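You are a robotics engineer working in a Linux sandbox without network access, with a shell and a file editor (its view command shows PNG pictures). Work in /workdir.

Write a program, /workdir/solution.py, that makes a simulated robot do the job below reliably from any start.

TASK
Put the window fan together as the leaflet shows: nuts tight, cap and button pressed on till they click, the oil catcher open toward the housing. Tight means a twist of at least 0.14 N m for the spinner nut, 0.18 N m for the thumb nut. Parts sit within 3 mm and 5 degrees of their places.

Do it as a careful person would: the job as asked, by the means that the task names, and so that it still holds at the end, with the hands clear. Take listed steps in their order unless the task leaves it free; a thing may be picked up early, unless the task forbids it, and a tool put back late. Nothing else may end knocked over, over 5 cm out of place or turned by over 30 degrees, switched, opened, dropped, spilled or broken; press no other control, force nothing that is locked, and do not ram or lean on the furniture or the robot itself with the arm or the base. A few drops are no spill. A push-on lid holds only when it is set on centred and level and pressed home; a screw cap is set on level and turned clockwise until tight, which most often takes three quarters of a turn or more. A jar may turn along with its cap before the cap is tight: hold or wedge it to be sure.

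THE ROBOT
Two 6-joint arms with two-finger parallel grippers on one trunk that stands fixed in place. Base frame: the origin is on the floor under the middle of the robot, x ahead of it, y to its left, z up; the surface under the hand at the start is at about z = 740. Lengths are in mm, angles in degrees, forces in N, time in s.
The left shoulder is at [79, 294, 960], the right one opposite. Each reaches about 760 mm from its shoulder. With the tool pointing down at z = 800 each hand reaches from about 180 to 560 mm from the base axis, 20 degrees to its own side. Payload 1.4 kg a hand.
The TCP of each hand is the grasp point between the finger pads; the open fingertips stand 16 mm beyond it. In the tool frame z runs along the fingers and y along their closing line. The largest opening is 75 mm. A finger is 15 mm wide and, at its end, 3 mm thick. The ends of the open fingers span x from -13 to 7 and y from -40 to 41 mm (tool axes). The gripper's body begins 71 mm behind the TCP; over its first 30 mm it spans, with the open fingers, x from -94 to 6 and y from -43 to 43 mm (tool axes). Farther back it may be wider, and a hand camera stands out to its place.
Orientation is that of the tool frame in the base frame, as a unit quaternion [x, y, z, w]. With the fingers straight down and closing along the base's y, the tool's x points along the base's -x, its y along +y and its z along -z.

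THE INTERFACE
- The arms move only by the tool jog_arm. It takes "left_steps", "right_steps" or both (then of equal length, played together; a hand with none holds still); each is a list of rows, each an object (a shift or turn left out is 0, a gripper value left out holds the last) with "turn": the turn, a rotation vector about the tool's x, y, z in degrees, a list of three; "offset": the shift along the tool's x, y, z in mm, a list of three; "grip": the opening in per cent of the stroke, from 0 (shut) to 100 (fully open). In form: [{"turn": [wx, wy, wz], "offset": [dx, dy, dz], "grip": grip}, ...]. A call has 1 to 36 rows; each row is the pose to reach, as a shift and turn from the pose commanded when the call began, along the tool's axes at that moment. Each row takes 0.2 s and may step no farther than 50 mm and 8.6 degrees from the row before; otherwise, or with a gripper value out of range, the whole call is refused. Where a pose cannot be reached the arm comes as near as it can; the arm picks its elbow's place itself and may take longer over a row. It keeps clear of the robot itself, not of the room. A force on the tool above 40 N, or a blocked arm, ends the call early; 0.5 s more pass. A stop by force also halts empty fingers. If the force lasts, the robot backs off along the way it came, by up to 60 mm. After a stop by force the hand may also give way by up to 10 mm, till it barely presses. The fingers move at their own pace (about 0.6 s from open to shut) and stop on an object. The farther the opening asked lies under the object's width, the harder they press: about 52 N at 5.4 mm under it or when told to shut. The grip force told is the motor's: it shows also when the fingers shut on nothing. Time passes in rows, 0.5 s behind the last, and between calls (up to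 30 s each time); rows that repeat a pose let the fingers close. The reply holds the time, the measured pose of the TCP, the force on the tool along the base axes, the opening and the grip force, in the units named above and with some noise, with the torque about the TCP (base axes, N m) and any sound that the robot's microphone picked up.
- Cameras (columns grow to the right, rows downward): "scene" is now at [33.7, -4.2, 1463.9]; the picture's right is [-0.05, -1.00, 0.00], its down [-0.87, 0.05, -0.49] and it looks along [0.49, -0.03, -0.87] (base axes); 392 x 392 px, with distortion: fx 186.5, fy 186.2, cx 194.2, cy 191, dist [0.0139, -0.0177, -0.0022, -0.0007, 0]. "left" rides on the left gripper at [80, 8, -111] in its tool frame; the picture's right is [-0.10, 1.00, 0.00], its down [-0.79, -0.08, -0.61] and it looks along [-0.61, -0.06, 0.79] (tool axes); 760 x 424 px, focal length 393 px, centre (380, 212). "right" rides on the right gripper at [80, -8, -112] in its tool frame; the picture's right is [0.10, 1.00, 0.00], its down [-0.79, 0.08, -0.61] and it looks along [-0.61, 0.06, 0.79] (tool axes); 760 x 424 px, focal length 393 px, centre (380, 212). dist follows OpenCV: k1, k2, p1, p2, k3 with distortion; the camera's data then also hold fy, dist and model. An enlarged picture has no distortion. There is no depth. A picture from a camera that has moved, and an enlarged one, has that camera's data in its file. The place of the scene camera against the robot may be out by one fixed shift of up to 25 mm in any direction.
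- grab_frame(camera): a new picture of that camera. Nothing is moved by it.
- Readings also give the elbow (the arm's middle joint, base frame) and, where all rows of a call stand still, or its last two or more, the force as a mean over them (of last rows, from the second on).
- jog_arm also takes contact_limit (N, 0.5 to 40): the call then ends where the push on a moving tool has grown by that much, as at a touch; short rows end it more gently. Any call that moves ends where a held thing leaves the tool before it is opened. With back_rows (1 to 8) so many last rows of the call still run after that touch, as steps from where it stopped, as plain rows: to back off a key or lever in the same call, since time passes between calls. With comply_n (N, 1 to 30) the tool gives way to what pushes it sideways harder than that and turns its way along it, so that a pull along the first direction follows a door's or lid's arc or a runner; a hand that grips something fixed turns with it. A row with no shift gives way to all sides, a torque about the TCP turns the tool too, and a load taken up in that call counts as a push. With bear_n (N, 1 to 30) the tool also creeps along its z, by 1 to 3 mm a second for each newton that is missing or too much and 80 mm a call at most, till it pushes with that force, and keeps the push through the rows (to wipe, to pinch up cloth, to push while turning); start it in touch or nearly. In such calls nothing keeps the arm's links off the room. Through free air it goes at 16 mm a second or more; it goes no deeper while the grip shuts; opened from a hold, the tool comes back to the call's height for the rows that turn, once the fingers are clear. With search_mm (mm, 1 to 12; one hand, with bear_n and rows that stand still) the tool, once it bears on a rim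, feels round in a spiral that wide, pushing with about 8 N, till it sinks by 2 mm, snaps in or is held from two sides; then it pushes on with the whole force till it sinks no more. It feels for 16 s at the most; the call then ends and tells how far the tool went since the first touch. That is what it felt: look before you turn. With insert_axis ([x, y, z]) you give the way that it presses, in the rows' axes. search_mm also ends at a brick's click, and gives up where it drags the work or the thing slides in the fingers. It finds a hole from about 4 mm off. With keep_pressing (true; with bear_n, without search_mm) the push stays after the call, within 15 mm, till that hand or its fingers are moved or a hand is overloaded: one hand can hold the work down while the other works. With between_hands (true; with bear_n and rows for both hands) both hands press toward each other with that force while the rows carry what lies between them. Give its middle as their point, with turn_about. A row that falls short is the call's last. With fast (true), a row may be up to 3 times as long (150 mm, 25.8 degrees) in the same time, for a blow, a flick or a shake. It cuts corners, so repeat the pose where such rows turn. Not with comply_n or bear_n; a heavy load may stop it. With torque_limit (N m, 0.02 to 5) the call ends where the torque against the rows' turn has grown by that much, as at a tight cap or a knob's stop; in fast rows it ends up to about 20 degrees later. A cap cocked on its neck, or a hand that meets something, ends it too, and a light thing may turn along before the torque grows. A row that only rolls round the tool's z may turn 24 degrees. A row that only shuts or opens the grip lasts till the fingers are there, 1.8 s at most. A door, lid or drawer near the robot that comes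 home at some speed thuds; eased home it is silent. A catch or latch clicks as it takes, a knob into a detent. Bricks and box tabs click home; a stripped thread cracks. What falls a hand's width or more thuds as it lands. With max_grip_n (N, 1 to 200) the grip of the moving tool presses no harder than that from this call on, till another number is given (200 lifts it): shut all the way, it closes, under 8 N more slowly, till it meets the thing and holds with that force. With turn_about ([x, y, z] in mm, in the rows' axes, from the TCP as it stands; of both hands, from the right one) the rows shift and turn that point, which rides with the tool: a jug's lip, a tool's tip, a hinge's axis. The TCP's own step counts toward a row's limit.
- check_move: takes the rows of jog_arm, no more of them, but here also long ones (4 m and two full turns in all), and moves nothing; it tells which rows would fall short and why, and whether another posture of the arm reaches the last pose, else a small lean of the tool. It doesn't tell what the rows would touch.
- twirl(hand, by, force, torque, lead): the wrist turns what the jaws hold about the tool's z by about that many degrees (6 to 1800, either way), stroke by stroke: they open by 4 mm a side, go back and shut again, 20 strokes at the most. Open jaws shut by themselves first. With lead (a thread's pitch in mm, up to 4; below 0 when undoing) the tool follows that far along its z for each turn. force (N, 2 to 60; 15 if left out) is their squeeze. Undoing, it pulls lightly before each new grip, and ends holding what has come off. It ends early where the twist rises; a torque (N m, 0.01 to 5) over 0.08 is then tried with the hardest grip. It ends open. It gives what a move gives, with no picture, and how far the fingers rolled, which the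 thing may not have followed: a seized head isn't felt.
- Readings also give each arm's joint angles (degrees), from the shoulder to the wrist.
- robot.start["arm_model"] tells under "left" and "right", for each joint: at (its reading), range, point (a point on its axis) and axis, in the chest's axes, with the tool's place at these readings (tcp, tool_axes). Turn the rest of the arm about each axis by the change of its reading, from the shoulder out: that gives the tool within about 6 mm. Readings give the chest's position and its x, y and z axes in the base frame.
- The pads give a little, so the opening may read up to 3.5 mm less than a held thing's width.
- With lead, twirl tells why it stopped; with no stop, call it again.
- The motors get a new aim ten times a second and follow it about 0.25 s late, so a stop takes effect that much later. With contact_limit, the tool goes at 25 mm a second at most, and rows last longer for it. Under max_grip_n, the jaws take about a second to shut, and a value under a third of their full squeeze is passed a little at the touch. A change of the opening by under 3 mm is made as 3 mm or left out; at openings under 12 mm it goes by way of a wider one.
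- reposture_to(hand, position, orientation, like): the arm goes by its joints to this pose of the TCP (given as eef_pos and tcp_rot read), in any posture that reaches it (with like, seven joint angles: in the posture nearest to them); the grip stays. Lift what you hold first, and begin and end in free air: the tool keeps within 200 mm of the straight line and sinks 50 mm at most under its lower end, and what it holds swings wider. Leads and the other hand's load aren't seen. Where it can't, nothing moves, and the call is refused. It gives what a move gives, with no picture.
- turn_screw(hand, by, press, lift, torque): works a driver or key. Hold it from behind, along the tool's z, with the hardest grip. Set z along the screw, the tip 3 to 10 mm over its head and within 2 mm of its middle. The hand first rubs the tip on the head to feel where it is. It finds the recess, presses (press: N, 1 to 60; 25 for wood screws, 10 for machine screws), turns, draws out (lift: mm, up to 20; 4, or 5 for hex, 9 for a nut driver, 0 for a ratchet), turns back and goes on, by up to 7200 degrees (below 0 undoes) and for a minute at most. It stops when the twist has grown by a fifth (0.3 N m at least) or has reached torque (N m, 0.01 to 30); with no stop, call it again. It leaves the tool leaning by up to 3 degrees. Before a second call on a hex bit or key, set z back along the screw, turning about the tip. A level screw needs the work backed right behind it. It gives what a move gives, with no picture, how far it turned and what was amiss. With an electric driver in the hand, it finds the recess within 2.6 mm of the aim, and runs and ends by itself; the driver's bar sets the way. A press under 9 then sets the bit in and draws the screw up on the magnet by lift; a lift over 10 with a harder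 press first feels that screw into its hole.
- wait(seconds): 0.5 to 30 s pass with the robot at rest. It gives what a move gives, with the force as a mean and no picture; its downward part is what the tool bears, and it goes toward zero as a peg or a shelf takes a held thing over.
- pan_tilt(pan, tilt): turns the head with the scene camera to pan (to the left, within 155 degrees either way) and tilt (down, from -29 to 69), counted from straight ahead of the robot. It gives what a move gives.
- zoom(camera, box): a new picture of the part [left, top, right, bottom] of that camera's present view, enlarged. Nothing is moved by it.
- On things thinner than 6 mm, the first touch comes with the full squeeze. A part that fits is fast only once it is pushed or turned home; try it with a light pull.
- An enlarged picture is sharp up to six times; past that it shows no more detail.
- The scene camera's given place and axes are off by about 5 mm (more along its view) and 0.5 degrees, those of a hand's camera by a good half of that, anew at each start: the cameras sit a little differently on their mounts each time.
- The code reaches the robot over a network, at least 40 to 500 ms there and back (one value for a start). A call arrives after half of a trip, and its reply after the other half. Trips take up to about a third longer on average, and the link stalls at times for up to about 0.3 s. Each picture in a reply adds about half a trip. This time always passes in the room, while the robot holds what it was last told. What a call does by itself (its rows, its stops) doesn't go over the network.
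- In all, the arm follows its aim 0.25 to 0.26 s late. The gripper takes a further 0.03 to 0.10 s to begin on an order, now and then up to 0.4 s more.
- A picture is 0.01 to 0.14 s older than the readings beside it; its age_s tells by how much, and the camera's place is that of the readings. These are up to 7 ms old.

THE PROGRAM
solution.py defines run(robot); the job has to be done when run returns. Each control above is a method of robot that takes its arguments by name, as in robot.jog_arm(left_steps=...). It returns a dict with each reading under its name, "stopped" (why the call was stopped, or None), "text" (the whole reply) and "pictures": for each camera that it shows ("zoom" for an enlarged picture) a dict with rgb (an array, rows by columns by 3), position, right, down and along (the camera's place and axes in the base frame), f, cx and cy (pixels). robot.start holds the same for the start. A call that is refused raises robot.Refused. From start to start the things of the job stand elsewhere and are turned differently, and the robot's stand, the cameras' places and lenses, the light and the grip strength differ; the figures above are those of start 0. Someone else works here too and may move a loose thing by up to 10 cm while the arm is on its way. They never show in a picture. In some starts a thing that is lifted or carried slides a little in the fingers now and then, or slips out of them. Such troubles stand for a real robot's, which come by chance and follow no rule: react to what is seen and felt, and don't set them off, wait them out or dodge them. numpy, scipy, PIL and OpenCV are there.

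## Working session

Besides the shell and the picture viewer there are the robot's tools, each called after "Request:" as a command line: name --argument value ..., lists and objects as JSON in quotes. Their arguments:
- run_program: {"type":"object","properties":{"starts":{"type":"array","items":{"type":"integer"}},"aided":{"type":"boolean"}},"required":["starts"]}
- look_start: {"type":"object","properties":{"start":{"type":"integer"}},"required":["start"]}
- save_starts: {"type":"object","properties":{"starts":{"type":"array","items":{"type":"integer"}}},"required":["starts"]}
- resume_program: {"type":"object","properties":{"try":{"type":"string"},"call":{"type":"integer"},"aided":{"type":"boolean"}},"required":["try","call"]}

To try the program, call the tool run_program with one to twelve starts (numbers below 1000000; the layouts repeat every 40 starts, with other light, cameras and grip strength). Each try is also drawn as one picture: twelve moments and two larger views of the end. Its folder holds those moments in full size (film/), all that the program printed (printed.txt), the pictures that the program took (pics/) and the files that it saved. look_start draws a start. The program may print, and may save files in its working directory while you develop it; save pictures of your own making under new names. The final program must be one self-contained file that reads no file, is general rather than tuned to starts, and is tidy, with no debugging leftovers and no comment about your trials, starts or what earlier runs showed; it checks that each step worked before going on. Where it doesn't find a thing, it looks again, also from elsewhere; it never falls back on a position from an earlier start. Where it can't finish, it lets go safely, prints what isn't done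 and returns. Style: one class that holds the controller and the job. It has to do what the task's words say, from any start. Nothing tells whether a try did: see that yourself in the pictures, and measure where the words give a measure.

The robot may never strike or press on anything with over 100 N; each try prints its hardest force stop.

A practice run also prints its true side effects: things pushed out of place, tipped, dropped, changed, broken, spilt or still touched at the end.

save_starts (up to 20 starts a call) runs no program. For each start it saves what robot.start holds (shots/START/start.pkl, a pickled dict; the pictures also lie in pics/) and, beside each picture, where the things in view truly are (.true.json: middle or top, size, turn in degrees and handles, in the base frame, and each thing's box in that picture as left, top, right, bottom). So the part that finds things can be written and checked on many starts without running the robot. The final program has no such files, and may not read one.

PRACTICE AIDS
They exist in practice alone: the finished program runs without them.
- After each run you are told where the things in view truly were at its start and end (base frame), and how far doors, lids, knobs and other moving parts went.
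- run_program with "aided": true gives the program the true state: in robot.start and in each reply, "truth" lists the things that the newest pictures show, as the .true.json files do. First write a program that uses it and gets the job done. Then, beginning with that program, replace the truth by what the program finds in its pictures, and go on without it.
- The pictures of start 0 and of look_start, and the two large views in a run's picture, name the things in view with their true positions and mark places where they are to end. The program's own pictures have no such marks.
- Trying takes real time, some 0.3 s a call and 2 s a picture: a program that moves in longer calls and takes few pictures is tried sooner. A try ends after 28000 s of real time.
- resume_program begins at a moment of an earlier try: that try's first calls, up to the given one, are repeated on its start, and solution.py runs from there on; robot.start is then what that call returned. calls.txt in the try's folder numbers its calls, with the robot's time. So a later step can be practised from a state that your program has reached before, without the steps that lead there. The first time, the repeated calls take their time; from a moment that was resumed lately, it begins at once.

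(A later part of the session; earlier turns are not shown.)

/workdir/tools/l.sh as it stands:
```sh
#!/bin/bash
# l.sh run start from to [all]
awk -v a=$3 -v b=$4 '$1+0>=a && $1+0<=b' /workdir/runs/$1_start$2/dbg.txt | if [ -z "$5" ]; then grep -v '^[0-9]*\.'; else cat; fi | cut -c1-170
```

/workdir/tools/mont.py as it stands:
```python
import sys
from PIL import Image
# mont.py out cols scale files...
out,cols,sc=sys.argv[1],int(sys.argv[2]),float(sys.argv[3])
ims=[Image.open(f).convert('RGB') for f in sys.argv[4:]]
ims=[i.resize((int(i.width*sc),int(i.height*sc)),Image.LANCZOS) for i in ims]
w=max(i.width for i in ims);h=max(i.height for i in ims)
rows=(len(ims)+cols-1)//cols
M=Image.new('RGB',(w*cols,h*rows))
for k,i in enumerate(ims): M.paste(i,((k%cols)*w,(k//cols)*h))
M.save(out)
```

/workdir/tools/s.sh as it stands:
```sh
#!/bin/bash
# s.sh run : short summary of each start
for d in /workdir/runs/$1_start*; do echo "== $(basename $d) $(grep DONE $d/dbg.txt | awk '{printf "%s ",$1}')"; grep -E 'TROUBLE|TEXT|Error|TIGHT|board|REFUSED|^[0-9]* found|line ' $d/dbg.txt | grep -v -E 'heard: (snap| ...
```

Request:
run_program --starts '[40,56,60,62,64,65,67,69,57,59,81,82]'

```text
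start 40: the program ran to its end; ended at 1973 s after 913 calls; force stops 0; side effects: none; picture: runs/022_start40/film.png
truly, at the start (base frame, mm): window fan housing middle [567.0, -34.0, 799.0], turned -84.0 degrees; brass spacer middle [263.0, 256.0, 746.0], turned -143.0 degrees; grease ring middle [681.0, 306.0, 776.0], turned -108.0 degrees; fan wheel middle [477.0, 181.0, 765.0], turned -90.0 degrees; red washer middle [674.0, 135.0, 760.0], turned -90.0 degrees; fan guard middle [589.0, -365.0, 780.0], turned 95.0 degrees; oil catcher middle [353.0, 356.0, 753.0], turned -93.0 degrees; spinner nut middle [364.0, -190.0, 753.0], turned 23.0 degrees; thumb nut middle [390.0, -240.0, 752.0], turned -101.0 degrees; thumb nut middle [414.0, -296.0, 758.0], turned 109.0 degrees; guard cap middle [343.0, -347.0, 746.0], turned 89.0 degrees; speed button middle [493.0, -197.0, 760.0], turned 71.0 degrees; fan wheel board middle [564.0, 240.0, 751.0], turned -90.0 degrees; fan guard board middle [564.0, -330.0, 745.0], turned -90.0 degrees
truly, at the end (base frame, mm): window fan housing middle [460.0, -44.0, 799.0], turned -85.0 degrees; grease ring middle [481.0, -43.0, 796.0], turned -149.0 degrees; fan wheel middle [483.0, -44.0, 793.0], turned -95.0 degrees; fan guard middle [482.0, -43.0, 837.0], turned 95.0 degrees; oil catcher middle [360.0, -13.0, 775.0], turned -86.0 degrees; spinner nut middle [481.0, -42.0, 826.0], turned 90.0 degrees; thumb nut middle [406.0, -132.0, 854.0], turned 15.0 degrees; thumb nut middle [557.0, 47.0, 854.0], turned 84.0 degrees; guard cap middle [482.0, -43.0, 867.0], turned -37.0 degrees; speed button middle [356.0, -88.0, 786.0], turned -123.0 degrees
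The fan is put together.

start 56: the program ran to its end; ended at 297 s after 181 calls; force stops 0; side effects: none; picture: runs/022_start56/film.png
truly, at the start (base frame, mm): window fan housing middle [554.0, 47.0, 799.0], turned -92.0 degrees; grease ring middle [727.0, 370.0, 776.0], turned -171.0 degrees; fan wheel middle [394.0, 271.0, 764.0], turned 172.0 degrees; red washer middle [680.0, 214.0, 760.0], turned -89.0 degrees; fan guard middle [686.0, -304.0, 780.0], turned 8.0 degrees; oil catcher middle [492.0, 441.0, 775.0], turned 38.0 degrees; spinner nut middle [493.0, -307.0, 763.0], turned 5.0 degrees; thumb nut middle [354.0, -226.0, 748.0], turned 129.0 degrees; thumb nut middle [464.0, -362.0, 758.0], turned -134.0 degrees; guard cap middle [363.0, -163.0, 746.0], turned 83.0 degrees; speed button middle [486.0, -183.0, 760.0], turned -109.0 degrees; fan wheel board middle [569.0, 318.0, 751.0], turned -89.0 degrees; red lacquer tray middle [434.0, -685.0, 749.0], turned -90.0 degrees; fan guard board middle [575.0, -252.0, 745.0], turned -89.0 degrees
truly, at the end (base frame, mm): window fan housing middle [477.0, 28.0, 799.0], turned -93.0 degrees; brass spacer middle [247.0, 306.0, 746.0], turned -86.0 degrees; grease ring middle [727.0, 370.0, 776.0], turned -171.0 degrees; fan wheel middle [394.0, 271.0, 764.0], turned 172.0 degrees; red washer middle [680.0, 214.0, 760.0], turned -89.0 degrees; fan guard middle [686.0, -304.0, 780.0], turned 8.0 degrees; oil catcher middle [492.0, 441.0, 775.0], turned 38.0 degrees; spinner nut middle [493.0, -307.0, 763.0], turned 5.0 degrees; thumb nut middle [354.0, -226.0, 748.0], turned 129.0 degrees; thumb nut middle [464.0, -362.0, 758.0], turned -134.0 degrees; guard cap middle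 [363.0, -163.0, 746.0], turned 83.0 degrees; speed button middle [486.0, -183.0, 760.0], turned -109.0 degrees
Not done: brass spacer, grease ring, fan wheel, red washer, spinner nut, fan guard, thumb nut, thumb nut, guard cap, oil catcher, speed button. With the first of these, the housing isn't where it was.

start 60: the program ran to its end; ended at 1831 s after 936 calls; force stops 0; side effects: none; picture: runs/022_start60/film.png
truly, at the start (base frame, mm): window fan housing middle [558.0, -2.0, 799.0], turned -93.0 degrees; brass spacer middle [325.0, 291.0, 746.0], turned -20.0 degrees; grease ring middle [670.0, 369.0, 776.0], turned 16.0 degrees; fan wheel middle [477.0, 231.0, 765.0], turned -90.0 degrees; red washer middle [674.0, 185.0, 760.0], turned -90.0 degrees; fan guard middle [619.0, -260.0, 780.0], turned -90.0 degrees; oil catcher middle [359.0, 417.0, 753.0], turned -142.0 degrees; spinner nut middle [383.0, -357.0, 758.0], turned 117.0 degrees; thumb nut middle [388.0, -161.0, 750.0], turned 81.0 degrees; thumb nut middle [459.0, -374.0, 758.0], turned 59.0 degrees; guard cap middle [437.0, -230.0, 756.0], turned -8.0 degrees; speed button middle [485.0, -205.0, 760.0], turned -109.0 degrees; fan wheel board middle [564.0, 290.0, 751.0], turned -90.0 degrees; fan guard board middle [564.0, -280.0, 745.0], turned -90.0 degrees; red lacquer tray middle [434.0, -735.0, 749.0], turned -90.0 degrees
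truly, at the end (base frame, mm): window fan housing middle [462.0, 4.0, 799.0], turned -90.0 degrees; grease ring middle [483.0, 2.0, 796.0], turned -17.0 degrees; fan wheel middle [483.0, 2.0, 793.0], turned -139.0 degrees; fan guard middle [484.0, 3.0, 837.0], turned -90.0 degrees; oil catcher middle [364.0, 43.0, 775.0], turned -178.0 degrees; spinner nut middle [483.0, 4.0, 826.0], turned 164.0 degrees; thumb nut middle [400.0, -79.0, 854.0], turned 126.0 degrees; thumb nut middle [566.0, 87.0, 854.0], turned 26.0 degrees; guard cap middle [484.0, 3.0, 867.0], turned -138.0 degrees; speed button middle [354.0, -31.0, 786.0], turned -69.0 degrees
The fan is put together.

start 62: the program ran to its end; ended at 1911 s after 895 calls; force stops 0; side effects: none; picture: runs/022_start62/film.png
truly, at the start (base frame, mm): window fan housing middle [537.0, -112.0, 799.0], turned 92.0 degrees; brass spacer middle [499.0, 336.0, 751.0], turned 13.0 degrees; grease ring middle [704.0, 280.0, 774.0], turned -170.0 degrees; fan wheel middle [437.0, 122.0, 765.0], turned -64.0 degrees; red washer middle [672.0, 84.0, 760.0], turned -90.0 degrees; fan guard middle [691.0, -430.0, 780.0], turned 82.0 degrees; oil catcher middle [376.0, 293.0, 771.0], turned 42.0 degrees; spinner nut middle [401.0, -300.0, 763.0], turned 77.0 degrees; thumb nut middle [507.0, -314.0, 758.0], turned 98.0 degrees; thumb nut middle [368.0, -242.0, 748.0], turned -101.0 degrees; guard cap middle [339.0, -415.0, 746.0], turned 59.0 degrees; speed button middle [387.0, -496.0, 750.0], turned -147.0 degrees; fan wheel board middle [561.0, 188.0, 751.0], turned -90.0 degrees
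truly, at the end (base frame, mm): window fan housing middle [378.0, -93.0, 799.0], turned 95.0 degrees; grease ring middle [358.0, -96.0, 796.0], turned 114.0 degrees; fan wheel middle [358.0, -96.0, 793.0], turned -80.0 degrees; red washer middle [357.0, -95.0, 810.0], turned -165.0 degrees; fan guard middle [358.0, -94.0, 837.0], turned 95.0 degrees; oil catcher middle [479.0, -124.0, 775.0], turned 96.0 degrees; spinner nut middle [357.0, -95.0, 826.0], turned 123.0 degrees; thumb nut middle [433.0, -4.0, 854.0], turned 89.0 degrees; thumb nut middle [282.0, -185.0, 854.0], turned 8.0 degrees; guard cap middle [358.0, -94.0, 867.0], turned -155.0 degrees; speed button middle [483.0, -48.0, 786.0], turned -171.0 degrees
The fan is put together.

start 64: the program ran to its end; ended at 1631 s after 869 calls; force stops 0; side effects: none; picture: runs/022_start64/film.png
truly, at the start (base frame, mm): window fan housing middle [596.0, -52.0, 799.0], turned -89.0 degrees; brass spacer middle [483.0, 364.0, 756.0], turned -113.0 degrees; grease ring middle [698.0, 304.0, 776.0], turned 83.0 degrees; fan wheel middle [392.0, 198.0, 759.0], turned -145.0 degrees; red washer middle [724.0, 135.0, 760.0], turned -90.0 degrees; fan guard middle [669.0, -310.0, 780.0], turned -90.0 degrees; oil catcher middle [561.0, 300.0, 775.0], turned 119.0 degrees; spinner nut middle [511.0, -414.0, 763.0], turned -156.0 degrees; thumb nut middle [536.0, -238.0, 758.0], turned 134.0 degrees; thumb nut middle [421.0, -447.0, 748.0], turned 141.0 degrees; guard cap middle [400.0, -258.0, 746.0], turned -103.0 degrees; speed button middle [416.0, -383.0, 750.0], turned 65.0 degrees; fan wheel board middle [614.0, 240.0, 751.0], turned -90.0 degrees; fan guard board middle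 [614.0, -330.0, 745.0], turned -90.0 degrees
truly, at the end (base frame, mm): window fan housing middle [465.0, -45.0, 799.0], turned -87.0 degrees; grease ring middle [485.0, -44.0, 796.0], turned 59.0 degrees; fan wheel middle [485.0, -45.0, 793.0], turned -163.0 degrees; fan guard middle [486.0, -44.0, 837.0], turned -87.0 degrees; oil catcher middle [366.0, -10.0, 775.0], turned -86.0 degrees; spinner nut middle [486.0, -44.0, 826.0], turned 48.0 degrees; thumb nut middle [408.0, -132.0, 854.0], turned -85.0 degrees; thumb nut middle [564.0, 44.0, 854.0], turned -100.0 degrees; guard cap middle [486.0, -44.0, 867.0], turned 101.0 degrees; speed button middle [359.0, -87.0, 786.0], turned -110.0 degrees
The fan is put together.

start 65: the program ran to its end; ended at 2121 s after 1097 calls; force stops 0; side effects: none; picture: runs/022_start65/film.png
truly, at the start (base frame, mm): window fan housing middle [614.0, -128.0, 799.0], turned -93.0 degrees; brass spacer middle [554.0, 131.0, 756.0], turned -33.0 degrees; grease ring middle [757.0, 202.0, 776.0], turned 82.0 degrees; fan wheel middle [384.0, 79.0, 760.0], turned 174.0 degrees; red washer middle [709.0, 54.0, 760.0], turned -89.0 degrees; fan guard middle [720.0, -490.0, 779.0], turned 174.0 degrees; oil catcher middle [516.0, 207.0, 775.0], turned 44.0 degrees; spinner nut middle [427.0, -558.0, 753.0], turned 14.0 degrees; thumb nut middle [402.0, -388.0, 748.0], turned -114.0 degrees; thumb nut middle [529.0, -414.0, 758.0], turned -97.0 degrees; guard cap middle [568.0, -507.0, 756.0], turned -40.0 degrees; speed button middle [498.0, -347.0, 760.0], turned 50.0 degrees; fan guard board middle [607.0, -413.0, 745.0], turned -89.0 degrees
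truly, at the end (base frame, mm): window fan housing middle [465.0, -124.0, 799.0], turned -92.0 degrees; grease ring middle [485.0, -125.0, 796.0], turned 28.0 degrees; fan wheel middle [488.0, -124.0, 793.0], turned -21.0 degrees; red washer middle [487.0, -124.0, 810.0], turned -122.0 degrees; fan guard middle [487.0, -125.0, 837.0], turned -92.0 degrees; oil catcher middle [370.0, -80.0, 775.0], turned -92.0 degrees; spinner nut middle [486.0, -125.0, 826.0], turned -178.0 degrees; thumb nut middle [572.0, -44.0, 854.0], turned -37.0 degrees; thumb nut middle [400.0, -205.0, 854.0], turned -140.0 degrees; guard cap middle [487.0, -125.0, 867.0], turned -31.0 degrees; speed button middle [356.0, -155.0, 786.0], turned -110.0 degrees
The fan is put together.

start 67: the program ran to its end; ended at 2089 s after 999 calls; force stops 0; side effects: none; picture: runs/022_start67/film.png
truly, at the start (base frame, mm): window fan housing middle [598.0, -135.0, 799.0], turned -89.0 degrees; brass spacer middle [484.0, 177.0, 756.0], turned -15.0 degrees; grease ring middle [759.0, 224.0, 774.0], turned -115.0 degrees; fan wheel middle [527.0, 81.0, 765.0], turned -90.0 degrees; red washer middle [724.0, 35.0, 760.0], turned -90.0 degrees; fan guard middle [704.0, -483.0, 780.0], turned 85.0 degrees; oil catcher middle [427.0, 204.0, 765.0], turned 73.0 degrees; thumb nut middle [463.0, -348.0, 758.0], turned -35.0 degrees; thumb nut middle [396.0, -285.0, 748.0], turned 128.0 degrees; guard cap middle [532.0, -502.0, 756.0], turned -144.0 degrees; speed button middle [428.0, -461.0, 750.0], turned -46.0 degrees
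truly, at the end (base frame, mm): window fan housing middle [460.0, -142.0, 799.0], turned -90.0 degrees; grease ring middle [481.0, -142.0, 796.0], turned -177.0 degrees; fan wheel middle [482.0, -143.0, 793.0], turned -100.0 degrees; red washer middle [481.0, -142.0, 810.0], turned -127.0 degrees; fan guard middle [482.0, -142.0, 837.0], turned 90.0 degrees; oil catcher middle [363.0, -103.0, 775.0], turned -89.0 degrees; spinner nut middle [481.0, -142.0, 826.0], turned 170.0 degrees; thumb nut middle [399.0, -225.0, 854.0], turned 97.0 degrees; thumb nut middle [564.0, -59.0, 854.0], turned -144.0 degrees; guard cap middle [482.0, -142.0, 867.0], turned 61.0 degrees; speed button middle [352.0, -177.0, 786.0], turned 92.0 degrees
The fan is put together.

start 69: the program ran to its end; ended at 1805 s after 936 calls; force stops 0; side effects: none; picture: runs/022_start69/film.png
truly, at the start (base frame, mm): window fan housing middle [563.0, 20.0, 799.0], turned -94.0 degrees; brass spacer middle [358.0, 172.0, 746.0], turned 100.0 degrees; grease ring middle [725.0, 365.0, 774.0], turned 121.0 degrees; fan wheel middle [477.0, 231.0, 765.0], turned -90.0 degrees; red washer middle [674.0, 185.0, 760.0], turned -90.0 degrees; fan guard middle [619.0, -260.0, 780.0], turned -90.0 degrees; oil catcher middle [483.0, 475.0, 753.0], turned 156.0 degrees; spinner nut middle [385.0, -291.0, 758.0], turned 71.0 degrees; thumb nut middle [407.0, -202.0, 758.0], turned 149.0 degrees; thumb nut middle [349.0, -239.0, 748.0], turned -112.0 degrees; guard cap middle [476.0, -398.0, 756.0], turned -10.0 degrees; speed button middle [386.0, -362.0, 755.0], turned 92.0 degrees; fan wheel board middle [564.0, 290.0, 751.0], turned -90.0 degrees; fan guard board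 middle [564.0, -280.0, 745.0], turned -90.0 degrees
truly, at the end (base frame, mm): window fan housing middle [454.0, 8.0, 799.0], turned -95.0 degrees; grease ring middle [475.0, 7.0, 796.0], turned 48.0 degrees; fan wheel middle [475.0, 4.0, 793.0], turned -134.0 degrees; fan guard middle [475.0, 6.0, 837.0], turned -95.0 degrees; oil catcher middle [360.0, 56.0, 775.0], turned -95.0 degrees; spinner nut middle [475.0, 6.0, 826.0], turned 78.0 degrees; thumb nut middle [564.0, 82.0, 854.0], turned -166.0 degrees; thumb nut middle [385.0, -70.0, 854.0], turned -79.0 degrees; guard cap middle [475.0, 6.0, 867.0], turned 16.0 degrees; speed button middle [343.0, -18.0, 786.0], turned -133.0 degrees
The fan is put together.

start 57: the program ran to its end; ended at 1643 s after 901 calls; force stops 0; side effects: none; picture: runs/022_start57/film.png
truly, at the start (base frame, mm): window fan housing middle [566.0, -36.0, 799.0], turned -98.0 degrees; brass spacer middle [244.0, 132.0, 746.0], turned -115.0 degrees; grease ring middle [680.0, 373.0, 773.0], turned 96.0 degrees; fan wheel middle [448.0, 208.0, 765.0], turned 3.0 degrees; red washer middle [674.0, 138.0, 760.0], turned -90.0 degrees; fan guard middle [620.0, -307.0, 780.0], turned -90.0 degrees; oil catcher middle [447.0, 401.0, 771.0], turned 47.0 degrees; spinner nut middle [363.0, -208.0, 753.0], turned -117.0 degrees; thumb nut middle [408.0, -453.0, 758.0], turned -44.0 degrees; thumb nut middle [382.0, -396.0, 748.0], turned 131.0 degrees; guard cap middle [443.0, -255.0, 756.0], turned 81.0 degrees; speed button middle [375.0, -331.0, 752.0], turned 92.0 degrees; fan wheel board middle [564.0, 243.0, 751.0], turned -90.0 degrees; fan guard board middle [565.0, -327.0, 745.0], turned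 -90.0 degrees
truly, at the end (base frame, mm): window fan housing middle [454.0, -37.0, 799.0], turned -97.0 degrees; grease ring middle [475.0, -39.0, 796.0], turned 12.0 degrees; fan wheel middle [476.0, -40.0, 793.0], turned -53.0 degrees; fan guard middle [475.0, -40.0, 837.0], turned 83.0 degrees; oil catcher middle [362.0, 14.0, 775.0], turned -97.0 degrees; spinner nut middle [475.0, -39.0, 826.0], turned 47.0 degrees; thumb nut middle [567.0, 33.0, 854.0], turned -47.0 degrees; thumb nut middle [382.0, -112.0, 854.0], turned -179.0 degrees; guard cap middle [475.0, -40.0, 867.0], turned 75.0 degrees; speed button middle [343.0, -58.0, 786.0], turned 133.0 degrees
The fan is put together.

start 59: the program ran to its end; ended at 2301 s after 1109 calls; force stops 0; side effects: none; picture: runs/022_start59/film.png
truly, at the start (base frame, mm): window fan housing middle [664.0, 48.0, 799.0], turned -94.0 degrees; brass spacer middle [387.0, 388.0, 746.0], turned -145.0 degrees; grease ring middle [715.0, 361.0, 776.0], turned -89.0 degrees; fan wheel middle [565.0, 260.0, 765.0], turned -89.0 degrees; fan guard middle [699.0, -201.0, 780.0], turned 97.0 degrees; oil catcher middle [513.0, 388.0, 775.0], turned 107.0 degrees; spinner nut middle [474.0, -316.0, 753.0], turned -103.0 degrees; thumb nut middle [526.0, -311.0, 758.0], turned -147.0 degrees; thumb nut middle [547.0, -378.0, 758.0], turned -87.0 degrees; guard cap middle [439.0, -133.0, 746.0], turned -119.0 degrees; speed button middle [449.0, -210.0, 750.0], turned 170.0 degrees; red lacquer tray middle [534.0, -685.0, 749.0], turned -90.0 degrees
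truly, at the end (base frame, mm): window fan housing middle [456.0, 35.0, 799.0], turned -102.0 degrees; grease ring middle [476.0, 29.0, 796.0], turned 179.0 degrees; fan wheel middle [477.0, 29.0, 793.0], turned -132.0 degrees; fan guard middle [477.0, 30.0, 837.0], turned 77.0 degrees; oil catcher middle [368.0, 95.0, 775.0], turned -102.0 degrees; spinner nut middle [476.0, 31.0, 826.0], turned -29.0 degrees; thumb nut middle [377.0, -33.0, 854.0], turned -88.0 degrees; thumb nut middle [575.0, 94.0, 854.0], turned 170.0 degrees; guard cap middle [477.0, 30.0, 867.0], turned -71.0 degrees; speed button middle [343.0, 24.0, 786.0], turned -56.0 degrees
The fan is put together.

start 81: the program ran to its end; ended at 1868 s after 868 calls; force stops 0; side effects: none; picture: runs/022_start81/film.png
truly, at the start (base frame, mm): window fan housing middle [544.0, -95.0, 799.0], turned -90.0 degrees; brass spacer middle [313.0, 276.0, 746.0], turned -175.0 degrees; grease ring middle [678.0, 275.0, 776.0], turned -90.0 degrees; fan wheel middle [428.0, 133.0, 765.0], turned -54.0 degrees; red washer middle [680.0, 89.0, 760.0], turned -89.0 degrees; fan guard middle [633.0, -357.0, 780.0], turned -89.0 degrees; oil catcher middle [484.0, 318.0, 775.0], turned -35.0 degrees; spinner nut middle [408.0, -236.0, 759.0], turned 111.0 degrees; thumb nut middle [482.0, -264.0, 758.0], turned -125.0 degrees; thumb nut middle [398.0, -412.0, 753.0], turned -82.0 degrees; guard cap middle [483.0, -409.0, 756.0], turned -155.0 degrees; speed button middle [374.0, -506.0, 750.0], turned 176.0 degrees; fan guard board middle [578.0, -378.0, 745.0], turned -89.0 degrees
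truly, at the end (base frame, mm): window fan housing middle [477.0, -91.0, 799.0], turned -89.0 degrees; grease ring middle [497.0, -91.0, 796.0], turned -132.0 degrees; fan wheel middle [500.0, -91.0, 793.0], turned -83.0 degrees; fan guard middle [499.0, -91.0, 837.0], turned -89.0 degrees; oil catcher middle [379.0, -54.0, 775.0], turned -90.0 degrees; spinner nut middle [498.0, -91.0, 826.0], turned 40.0 degrees; thumb nut middle [579.0, -6.0, 854.0], turned -137.0 degrees; thumb nut middle [417.0, -175.0, 854.0], turned 41.0 degrees; guard cap middle [499.0, -91.0, 867.0], turned 86.0 degrees; speed button middle [370.0, -128.0, 786.0], turned 56.0 degrees
The fan is put together.

start 82: the program ran to its end; ended at 1931 s after 1007 calls; force stops 0; side effects: none; picture: runs/022_start82/film.png
truly, at the start (base frame, mm): window fan housing middle [550.0, 39.0, 799.0], turned -87.0 degrees; brass spacer middle [518.0, 224.0, 756.0], turned -169.0 degrees; grease ring middle [638.0, 456.0, 776.0], turned -172.0 degrees; fan wheel middle [376.0, 306.0, 762.0], turned 110.0 degrees; red washer middle [674.0, 235.0, 760.0], turned -90.0 degrees; fan guard middle [618.0, -357.0, 780.0], turned 133.0 degrees; oil catcher middle [476.0, 481.0, 775.0], turned -20.0 degrees; spinner nut middle [493.0, -117.0, 763.0], turned -136.0 degrees; thumb nut middle [390.0, -125.0, 752.0], turned -80.0 degrees; thumb nut middle [345.0, -186.0, 748.0], turned -69.0 degrees; guard cap middle [392.0, -243.0, 754.0], turned 69.0 degrees; speed button middle [370.0, -368.0, 750.0], turned 129.0 degrees; fan wheel board middle [564.0, 340.0, 751.0], turned -90.0 degrees; red lacquer tray middle [434.0, -685.0, 749.0], turned -90.0 degrees; fan guard board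 middle [564.0, -230.0, 745.0], turned -90.0 degrees
truly, at the end (base frame, mm): window fan housing middle [468.0, 53.0, 799.0], turned -86.0 degrees; grease ring middle [489.0, 55.0, 796.0], turned 135.0 degrees; fan wheel middle [491.0, 55.0, 793.0], turned -19.0 degrees; fan guard middle [489.0, 54.0, 837.0], turned 94.0 degrees; oil catcher middle [368.0, 85.0, 775.0], turned -86.0 degrees; spinner nut middle [489.0, 54.0, 826.0], turned -113.0 degrees; thumb nut middle [413.0, -35.0, 854.0], turned 52.0 degrees; thumb nut middle [565.0, 143.0, 854.0], turned -11.0 degrees; guard cap middle [489.0, 54.0, 867.0], turned -144.0 degrees; speed button middle [363.0, 9.0, 786.0], turned -25.0 degrees
The fan is put together.
```

```bash
cd /workdir; cp solution.py old/sol022.py; cp -r src old/src022; tools/s.sh 022 110 | grep -v "END\|held thing left"; tools/l.sh 022 56 0 140 all | grep -v "settle\|spot [^h]\|found [^h]\|  free\|shove\|errors" | cut -c1-130
```

```text
== 022_start40 198 231 262 289 466 499 674 791 833 878 910 
295 TROUBLE it isn't where it was
== 022_start56 
125 TROUBLE the housing isn't where it was
136 TROUBLE the housing isn't where it was
147 TROUBLE the housing isn't where it was
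158 TROUBLE the housing isn't where it was
169 TROUBLE the housing isn't where it was
180 TROUBLE the housing isn't where it was
== 022_start57 179 211 248 279 417 450 618 742 799 847 897 
== 022_start59 187 220 250 307 457 521 703 866 916 1053 1091 
266 board [-19.8 39.51 -10.71]
475 board [-9.14 -36.3 7.55]
954 TROUBLE the fan isn't where it was
995 TROUBLE the fan isn't where it was
1108 board [-13.76 23.86 -11.18]
== 022_start60 179 216 255 290 441 478 664 818 856 901 932 
== 022_start62 179 212 238 274 391 434 579 729 755 842 892 
402 TIGHT travel -8.07 [15.8 0.4]
== 022_start64 202 234 269 297 434 466 637 756 786 838 866 
605 TROUBLE the hand doesn't get to its place
== 022_start65 175 210 243 275 411 679 861 986 1016 1064 1094 
18 found grease ring 0.13 [765.7 186. 767.1] tilt 1 dir -151 yaw -0.0
428 board [-10.92 21.45 -4.96]
452 board [-16.63 -5.43 -2.15]
478 board [-32.65 16.73 -6.47]
503 board [-39.58 2.03 -6.89]
528 board [-44.37 15.67 -9.81]
542 TROUBLE it isn't where it was
555 found fan guard 0.20 [ 651.4 -513.9 780.1] tilt 5 dir -52 yaw 164.5
567 board [-42.7 2.67 -12.57]
576 found fan guard 0.14 [ 648.1 -531.4 780.2] tilt 5 dir -55 yaw 161.8
587 board [-37.02 5. -14.2 ]
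596 found fan guard 0.16 [ 652.2 -532.8 779.9] tilt 4 dir -46 yaw 160.1
609 board [-38.82 -8.34 -16.26]
637 board [-38.65 1.3 -18.9 ]
== 022_start67 200 230 262 332 468 560 759 878 906 955 996 
488 board [-12.06 20.32 -5.7 ]
509 TIGHT travel -8.93 [17.53 0.4 ]
512 TROUBLE the arm was stopped on its way
536 TIGHT travel -5.94 [12.97 0.4 ]
== 022_start69 175 209 237 269 418 449 681 799 833 891 932 
== 022_start81 154 189 217 255 387 425 617 770 800 831 865 
== 022_start82 173 203 238 271 399 439 682 859 908 965 1003 
917 TROUBLE the fingers missed it
6 mount left [0.49 -1.62 0.63 0.04 -0.03 -0.05] 1.00
7 mount right [-1.27 0.02 2.52 0.06 -0.04 -0.03] 0.99
15.   spot housing [570.5 76. ] match 0.58 colour 0.74
15.   spot housing [672.5 -290. ] match 0.43 colour 0.09
15. found housing 0.25 [572.3 56.3 804.5] tilt 0 dir 170 yaw 90.4
19 scene [0.53 0.78] [-0. 0. 16.47 -0.86 0.44 0. ] 0.65 [532. 49.4 804.5] tilt 0 dir -113 yaw -92.3
22.   sight left [-25.86 30.03 75.16 55.14 1.23 0.9 ] match 0.89 434.60 [7.18 19.87 3.91 -0.31 -2.07 0.18]
24.   sight left [-11.02 45.73 52.76 65.87 25.64 98.14] match 0.90 468.28 [2.5 0.34 2.29 -0.17 -0.69 -0.22]
27.   sight left [-12.88 49.31 60.09 54.21 25.84 -83.37] match 0.94 355.36 [0.94 0.38 0.89 0.28 -0.25 -0.08]
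29.   sight left [-40.15 20.51 104.81 22.77 -22.1 -61.16] match 0.92 498.72 [0.11 -0.01 -0.02 0.15 0.31 0.15]
32.   sight left [-16.28 32.41 93.64 20.16 25.17 56.27] match 0.90 425.64 [-0.5 -0.37 0.66 -0.05 -0.06 -0.11]
35 watch 0.62 [531.8 49.1 804.5] tilt 0 dir -104 yaw -92.3
38.   sight right [34.54 43.25 53.47 63.13 -1.46 -0.42] match 0.88 517.42 [-7.07 22.23 9.75 0.19 3.25 -3.03]
40.   sight right [32.8 4.32 118.76 15.61 -4.46 26.3 ] match 0.88 511.95 [-2.2 -0.25 0.6 0.14 0.16 0.28]
42.   sight right [10.74 23.77 91.27 35.32 -31.3 -66.64] match 0.88 544.97 [-1.82 -1.34 -0.64 -0.39 0.14 0.16]
45.   sight right [54.63 19.1 98.51 31.33 25.89 69.84] match 0.91 453.07 [1.44 0.75 0.58 -0.05 -0.08 -0.06]
47.   sight right [38.9 32.67 75.43 42.43 6.29 62.15] match 0.85 391.10 [-0.56 -0.9 -0.84 -0.11 0.08 0.18]
50 watch 0.62 [531.8 49.1 804.5] tilt 0 dir -100 yaw -92.3
50 hook left 2.30 [-29. 68. 44. 56. -5. -29.] 14 85.04
54 sees 0.89 [-0.5 -0.3 -1.2 -0.1 -0. 0.1]
78 watch 0.62 [469.2 29.7 804.5] tilt 0 dir -99 yaw -93.3
87 watch 0.55 [469.2 29.7 804.5] tilt 0 dir -99 yaw -93.3
87.   spot housing [531.5 25. ] match 0.60 colour 0.69
87.   spot housing [681.5 -309.5] match 0.44 colour 0.11
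87. found housing 0.25 [469. 29.7 804.5] tilt 0 dir -48 yaw -93.7
88 hook left 1.62 [-33. 57. 65. 50. -3. -33.] 16 20.50
91 sees 0.86 [0.1 -2.6 -1. -0.1 -0.1 -0.1]
103 watch 0.61 [457.3 30.6 804.5] tilt 0 dir -75 yaw -93.2
112 watch 0.56 [457.3 30.6 804.5] tilt 0 dir -75 yaw -93.2
112.   spot housing [509. 29.5] match 0.59 colour 0.68
112.   spot housing [681.5 -309.5] match 0.42 colour 0.11
112. found housing 0.24 [457.1 30.5 804.5] tilt 0 dir -48 yaw -93.7
116.   sight right [49.15 38.65 76.51 45.52 20.18 -82.17] match 0.85 401.53 [0.99 -1.53 0.25 -0.15 0.17 -0.11]
118.   sight right [14.31 49.97 49.71 73.7 -36.42 -78.81] match 0.91 392.85 [-1.19 -3.36 -0.13 -0.05 0.24 -0.07]
121.   sight right [60.49 45.15 62.07 66.95 37.16 60.93] match 0.80 463.85 [0.42 -1.68 -0.13 -0.01 0.08 -0.06]
125 watch 0.56 [457.4 30.7 804.5] tilt 0 dir -69 yaw -93.2
125 TROUBLE the housing isn't where it was
134 watch 0.56 [457.4 30.7 804.5] tilt 0 dir -69 yaw -93.2
134.   spot housing [509. 29.5] match 0.60 colour 0.69
134.   spot housing [681.5 -309.5] match 0.44 colour 0.12
134. found housing 0.24 [457.1 30.4 804.5] tilt 0 dir -46 yaw -93.8
136 watch 0.57 [457.4 30.7 804.5] tilt 0 dir -65 yaw -93.2
136 TROUBLE the housing isn't where it was
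```

```bash
cd /workdir && ls runs/022_start56/o00[12]*; python3 tools/mont.py tmp/m.png 3 1.2 runs/022_start56/o0017_flat.jpg runs/022_start56/o0018_flat.jpg runs/022_start56/o0125_flat.jpg; grep -h " scene " runs/0{19,20,21,22}*/dbg.txt | cut -d' ' -f3-12 | sort | awk 'NR<9'; grep -h " scene " runs/021_start56/dbg.txt; for d in runs/0{19,20,21,22}*; do grep " watch " $d/dbg.txt | awk '{print $3}' | sort -n | awk '{a[NR]=$1} END{printf "%s/%s ", a[1], a[int(NR/2)]}'; done
```

```text
runs/022_start56/o0016_flat.jpg
runs/022_start56/o0017_flat.jpg
runs/022_start56/o0018_flat.jpg
runs/022_start56/o0019_flat.jpg
runs/022_start56/o0022_cal.jpg
runs/022_start56/o0024_cal.jpg
runs/022_start56/o0027_cal.jpg
runs/022_start56/o0029_cal.jpg
[0.53 0.78] [-0. 0. 16.47 -0.86 0.44 0. ] 0.65
[0.56 0.85] [-0. 0. 20.96 -0.08 0.25 0. ] 0.88
[0.64 0.87] [-0. -0. 25.06 -0.28 0.1 -0. ] 0.86
[0.67 0.8 ] [0. 0. 27.26 -0.78 0.89 0. ]
[0.69 0.72] [0. -0. 20.56 -0.37 0.8 -0. ] 0.88
[0.69 0.78] [-0. -0. 23.24 0.02 0.81 0. ] 0.62
[0.69 0.85] [0. -0. 21.58 -0.18 0.86 -0. ] 0.87
[0.73 0.78] [0. 0. 15.16 -0.39 0.09 0. ] 0.86
19 scene [0.69 0.78] [-0. -0. 23.24 0.02 0.81 0. ] 0.62 [530.4 59.4 804.5] tilt 0 dir -92 yaw -92.3
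0.85/0.91 0.41/0.88 0.24/0.90 0.66/0.93 0.87/0.89 0.20/0.86 0.79/0.86 0.34/0.86 0.55/0.94 0.44/0.89 0.43/0.91 0.41/0.89 0.86/0.86 0.56/0.92 0.47/0.87 0.49/0.92 0.88/0.91 0.85/0.90 0.87/0.92 0.25/0.85 0.69/0.91 0.28/0.87 0.84/0.91 0.42/0.92 0.61/0.91 0.57/0.62 0.50/0.88 0.37/0.91 0.88/0.93 0.55/0.56 0.88/0.91 0.82/0.88 0.89/0.93 0.26/0.92 0.52/0.90 0.29/0.87 0.25/0.88 0.47/0.91 0.41/0.91 0.46/0.92 
```

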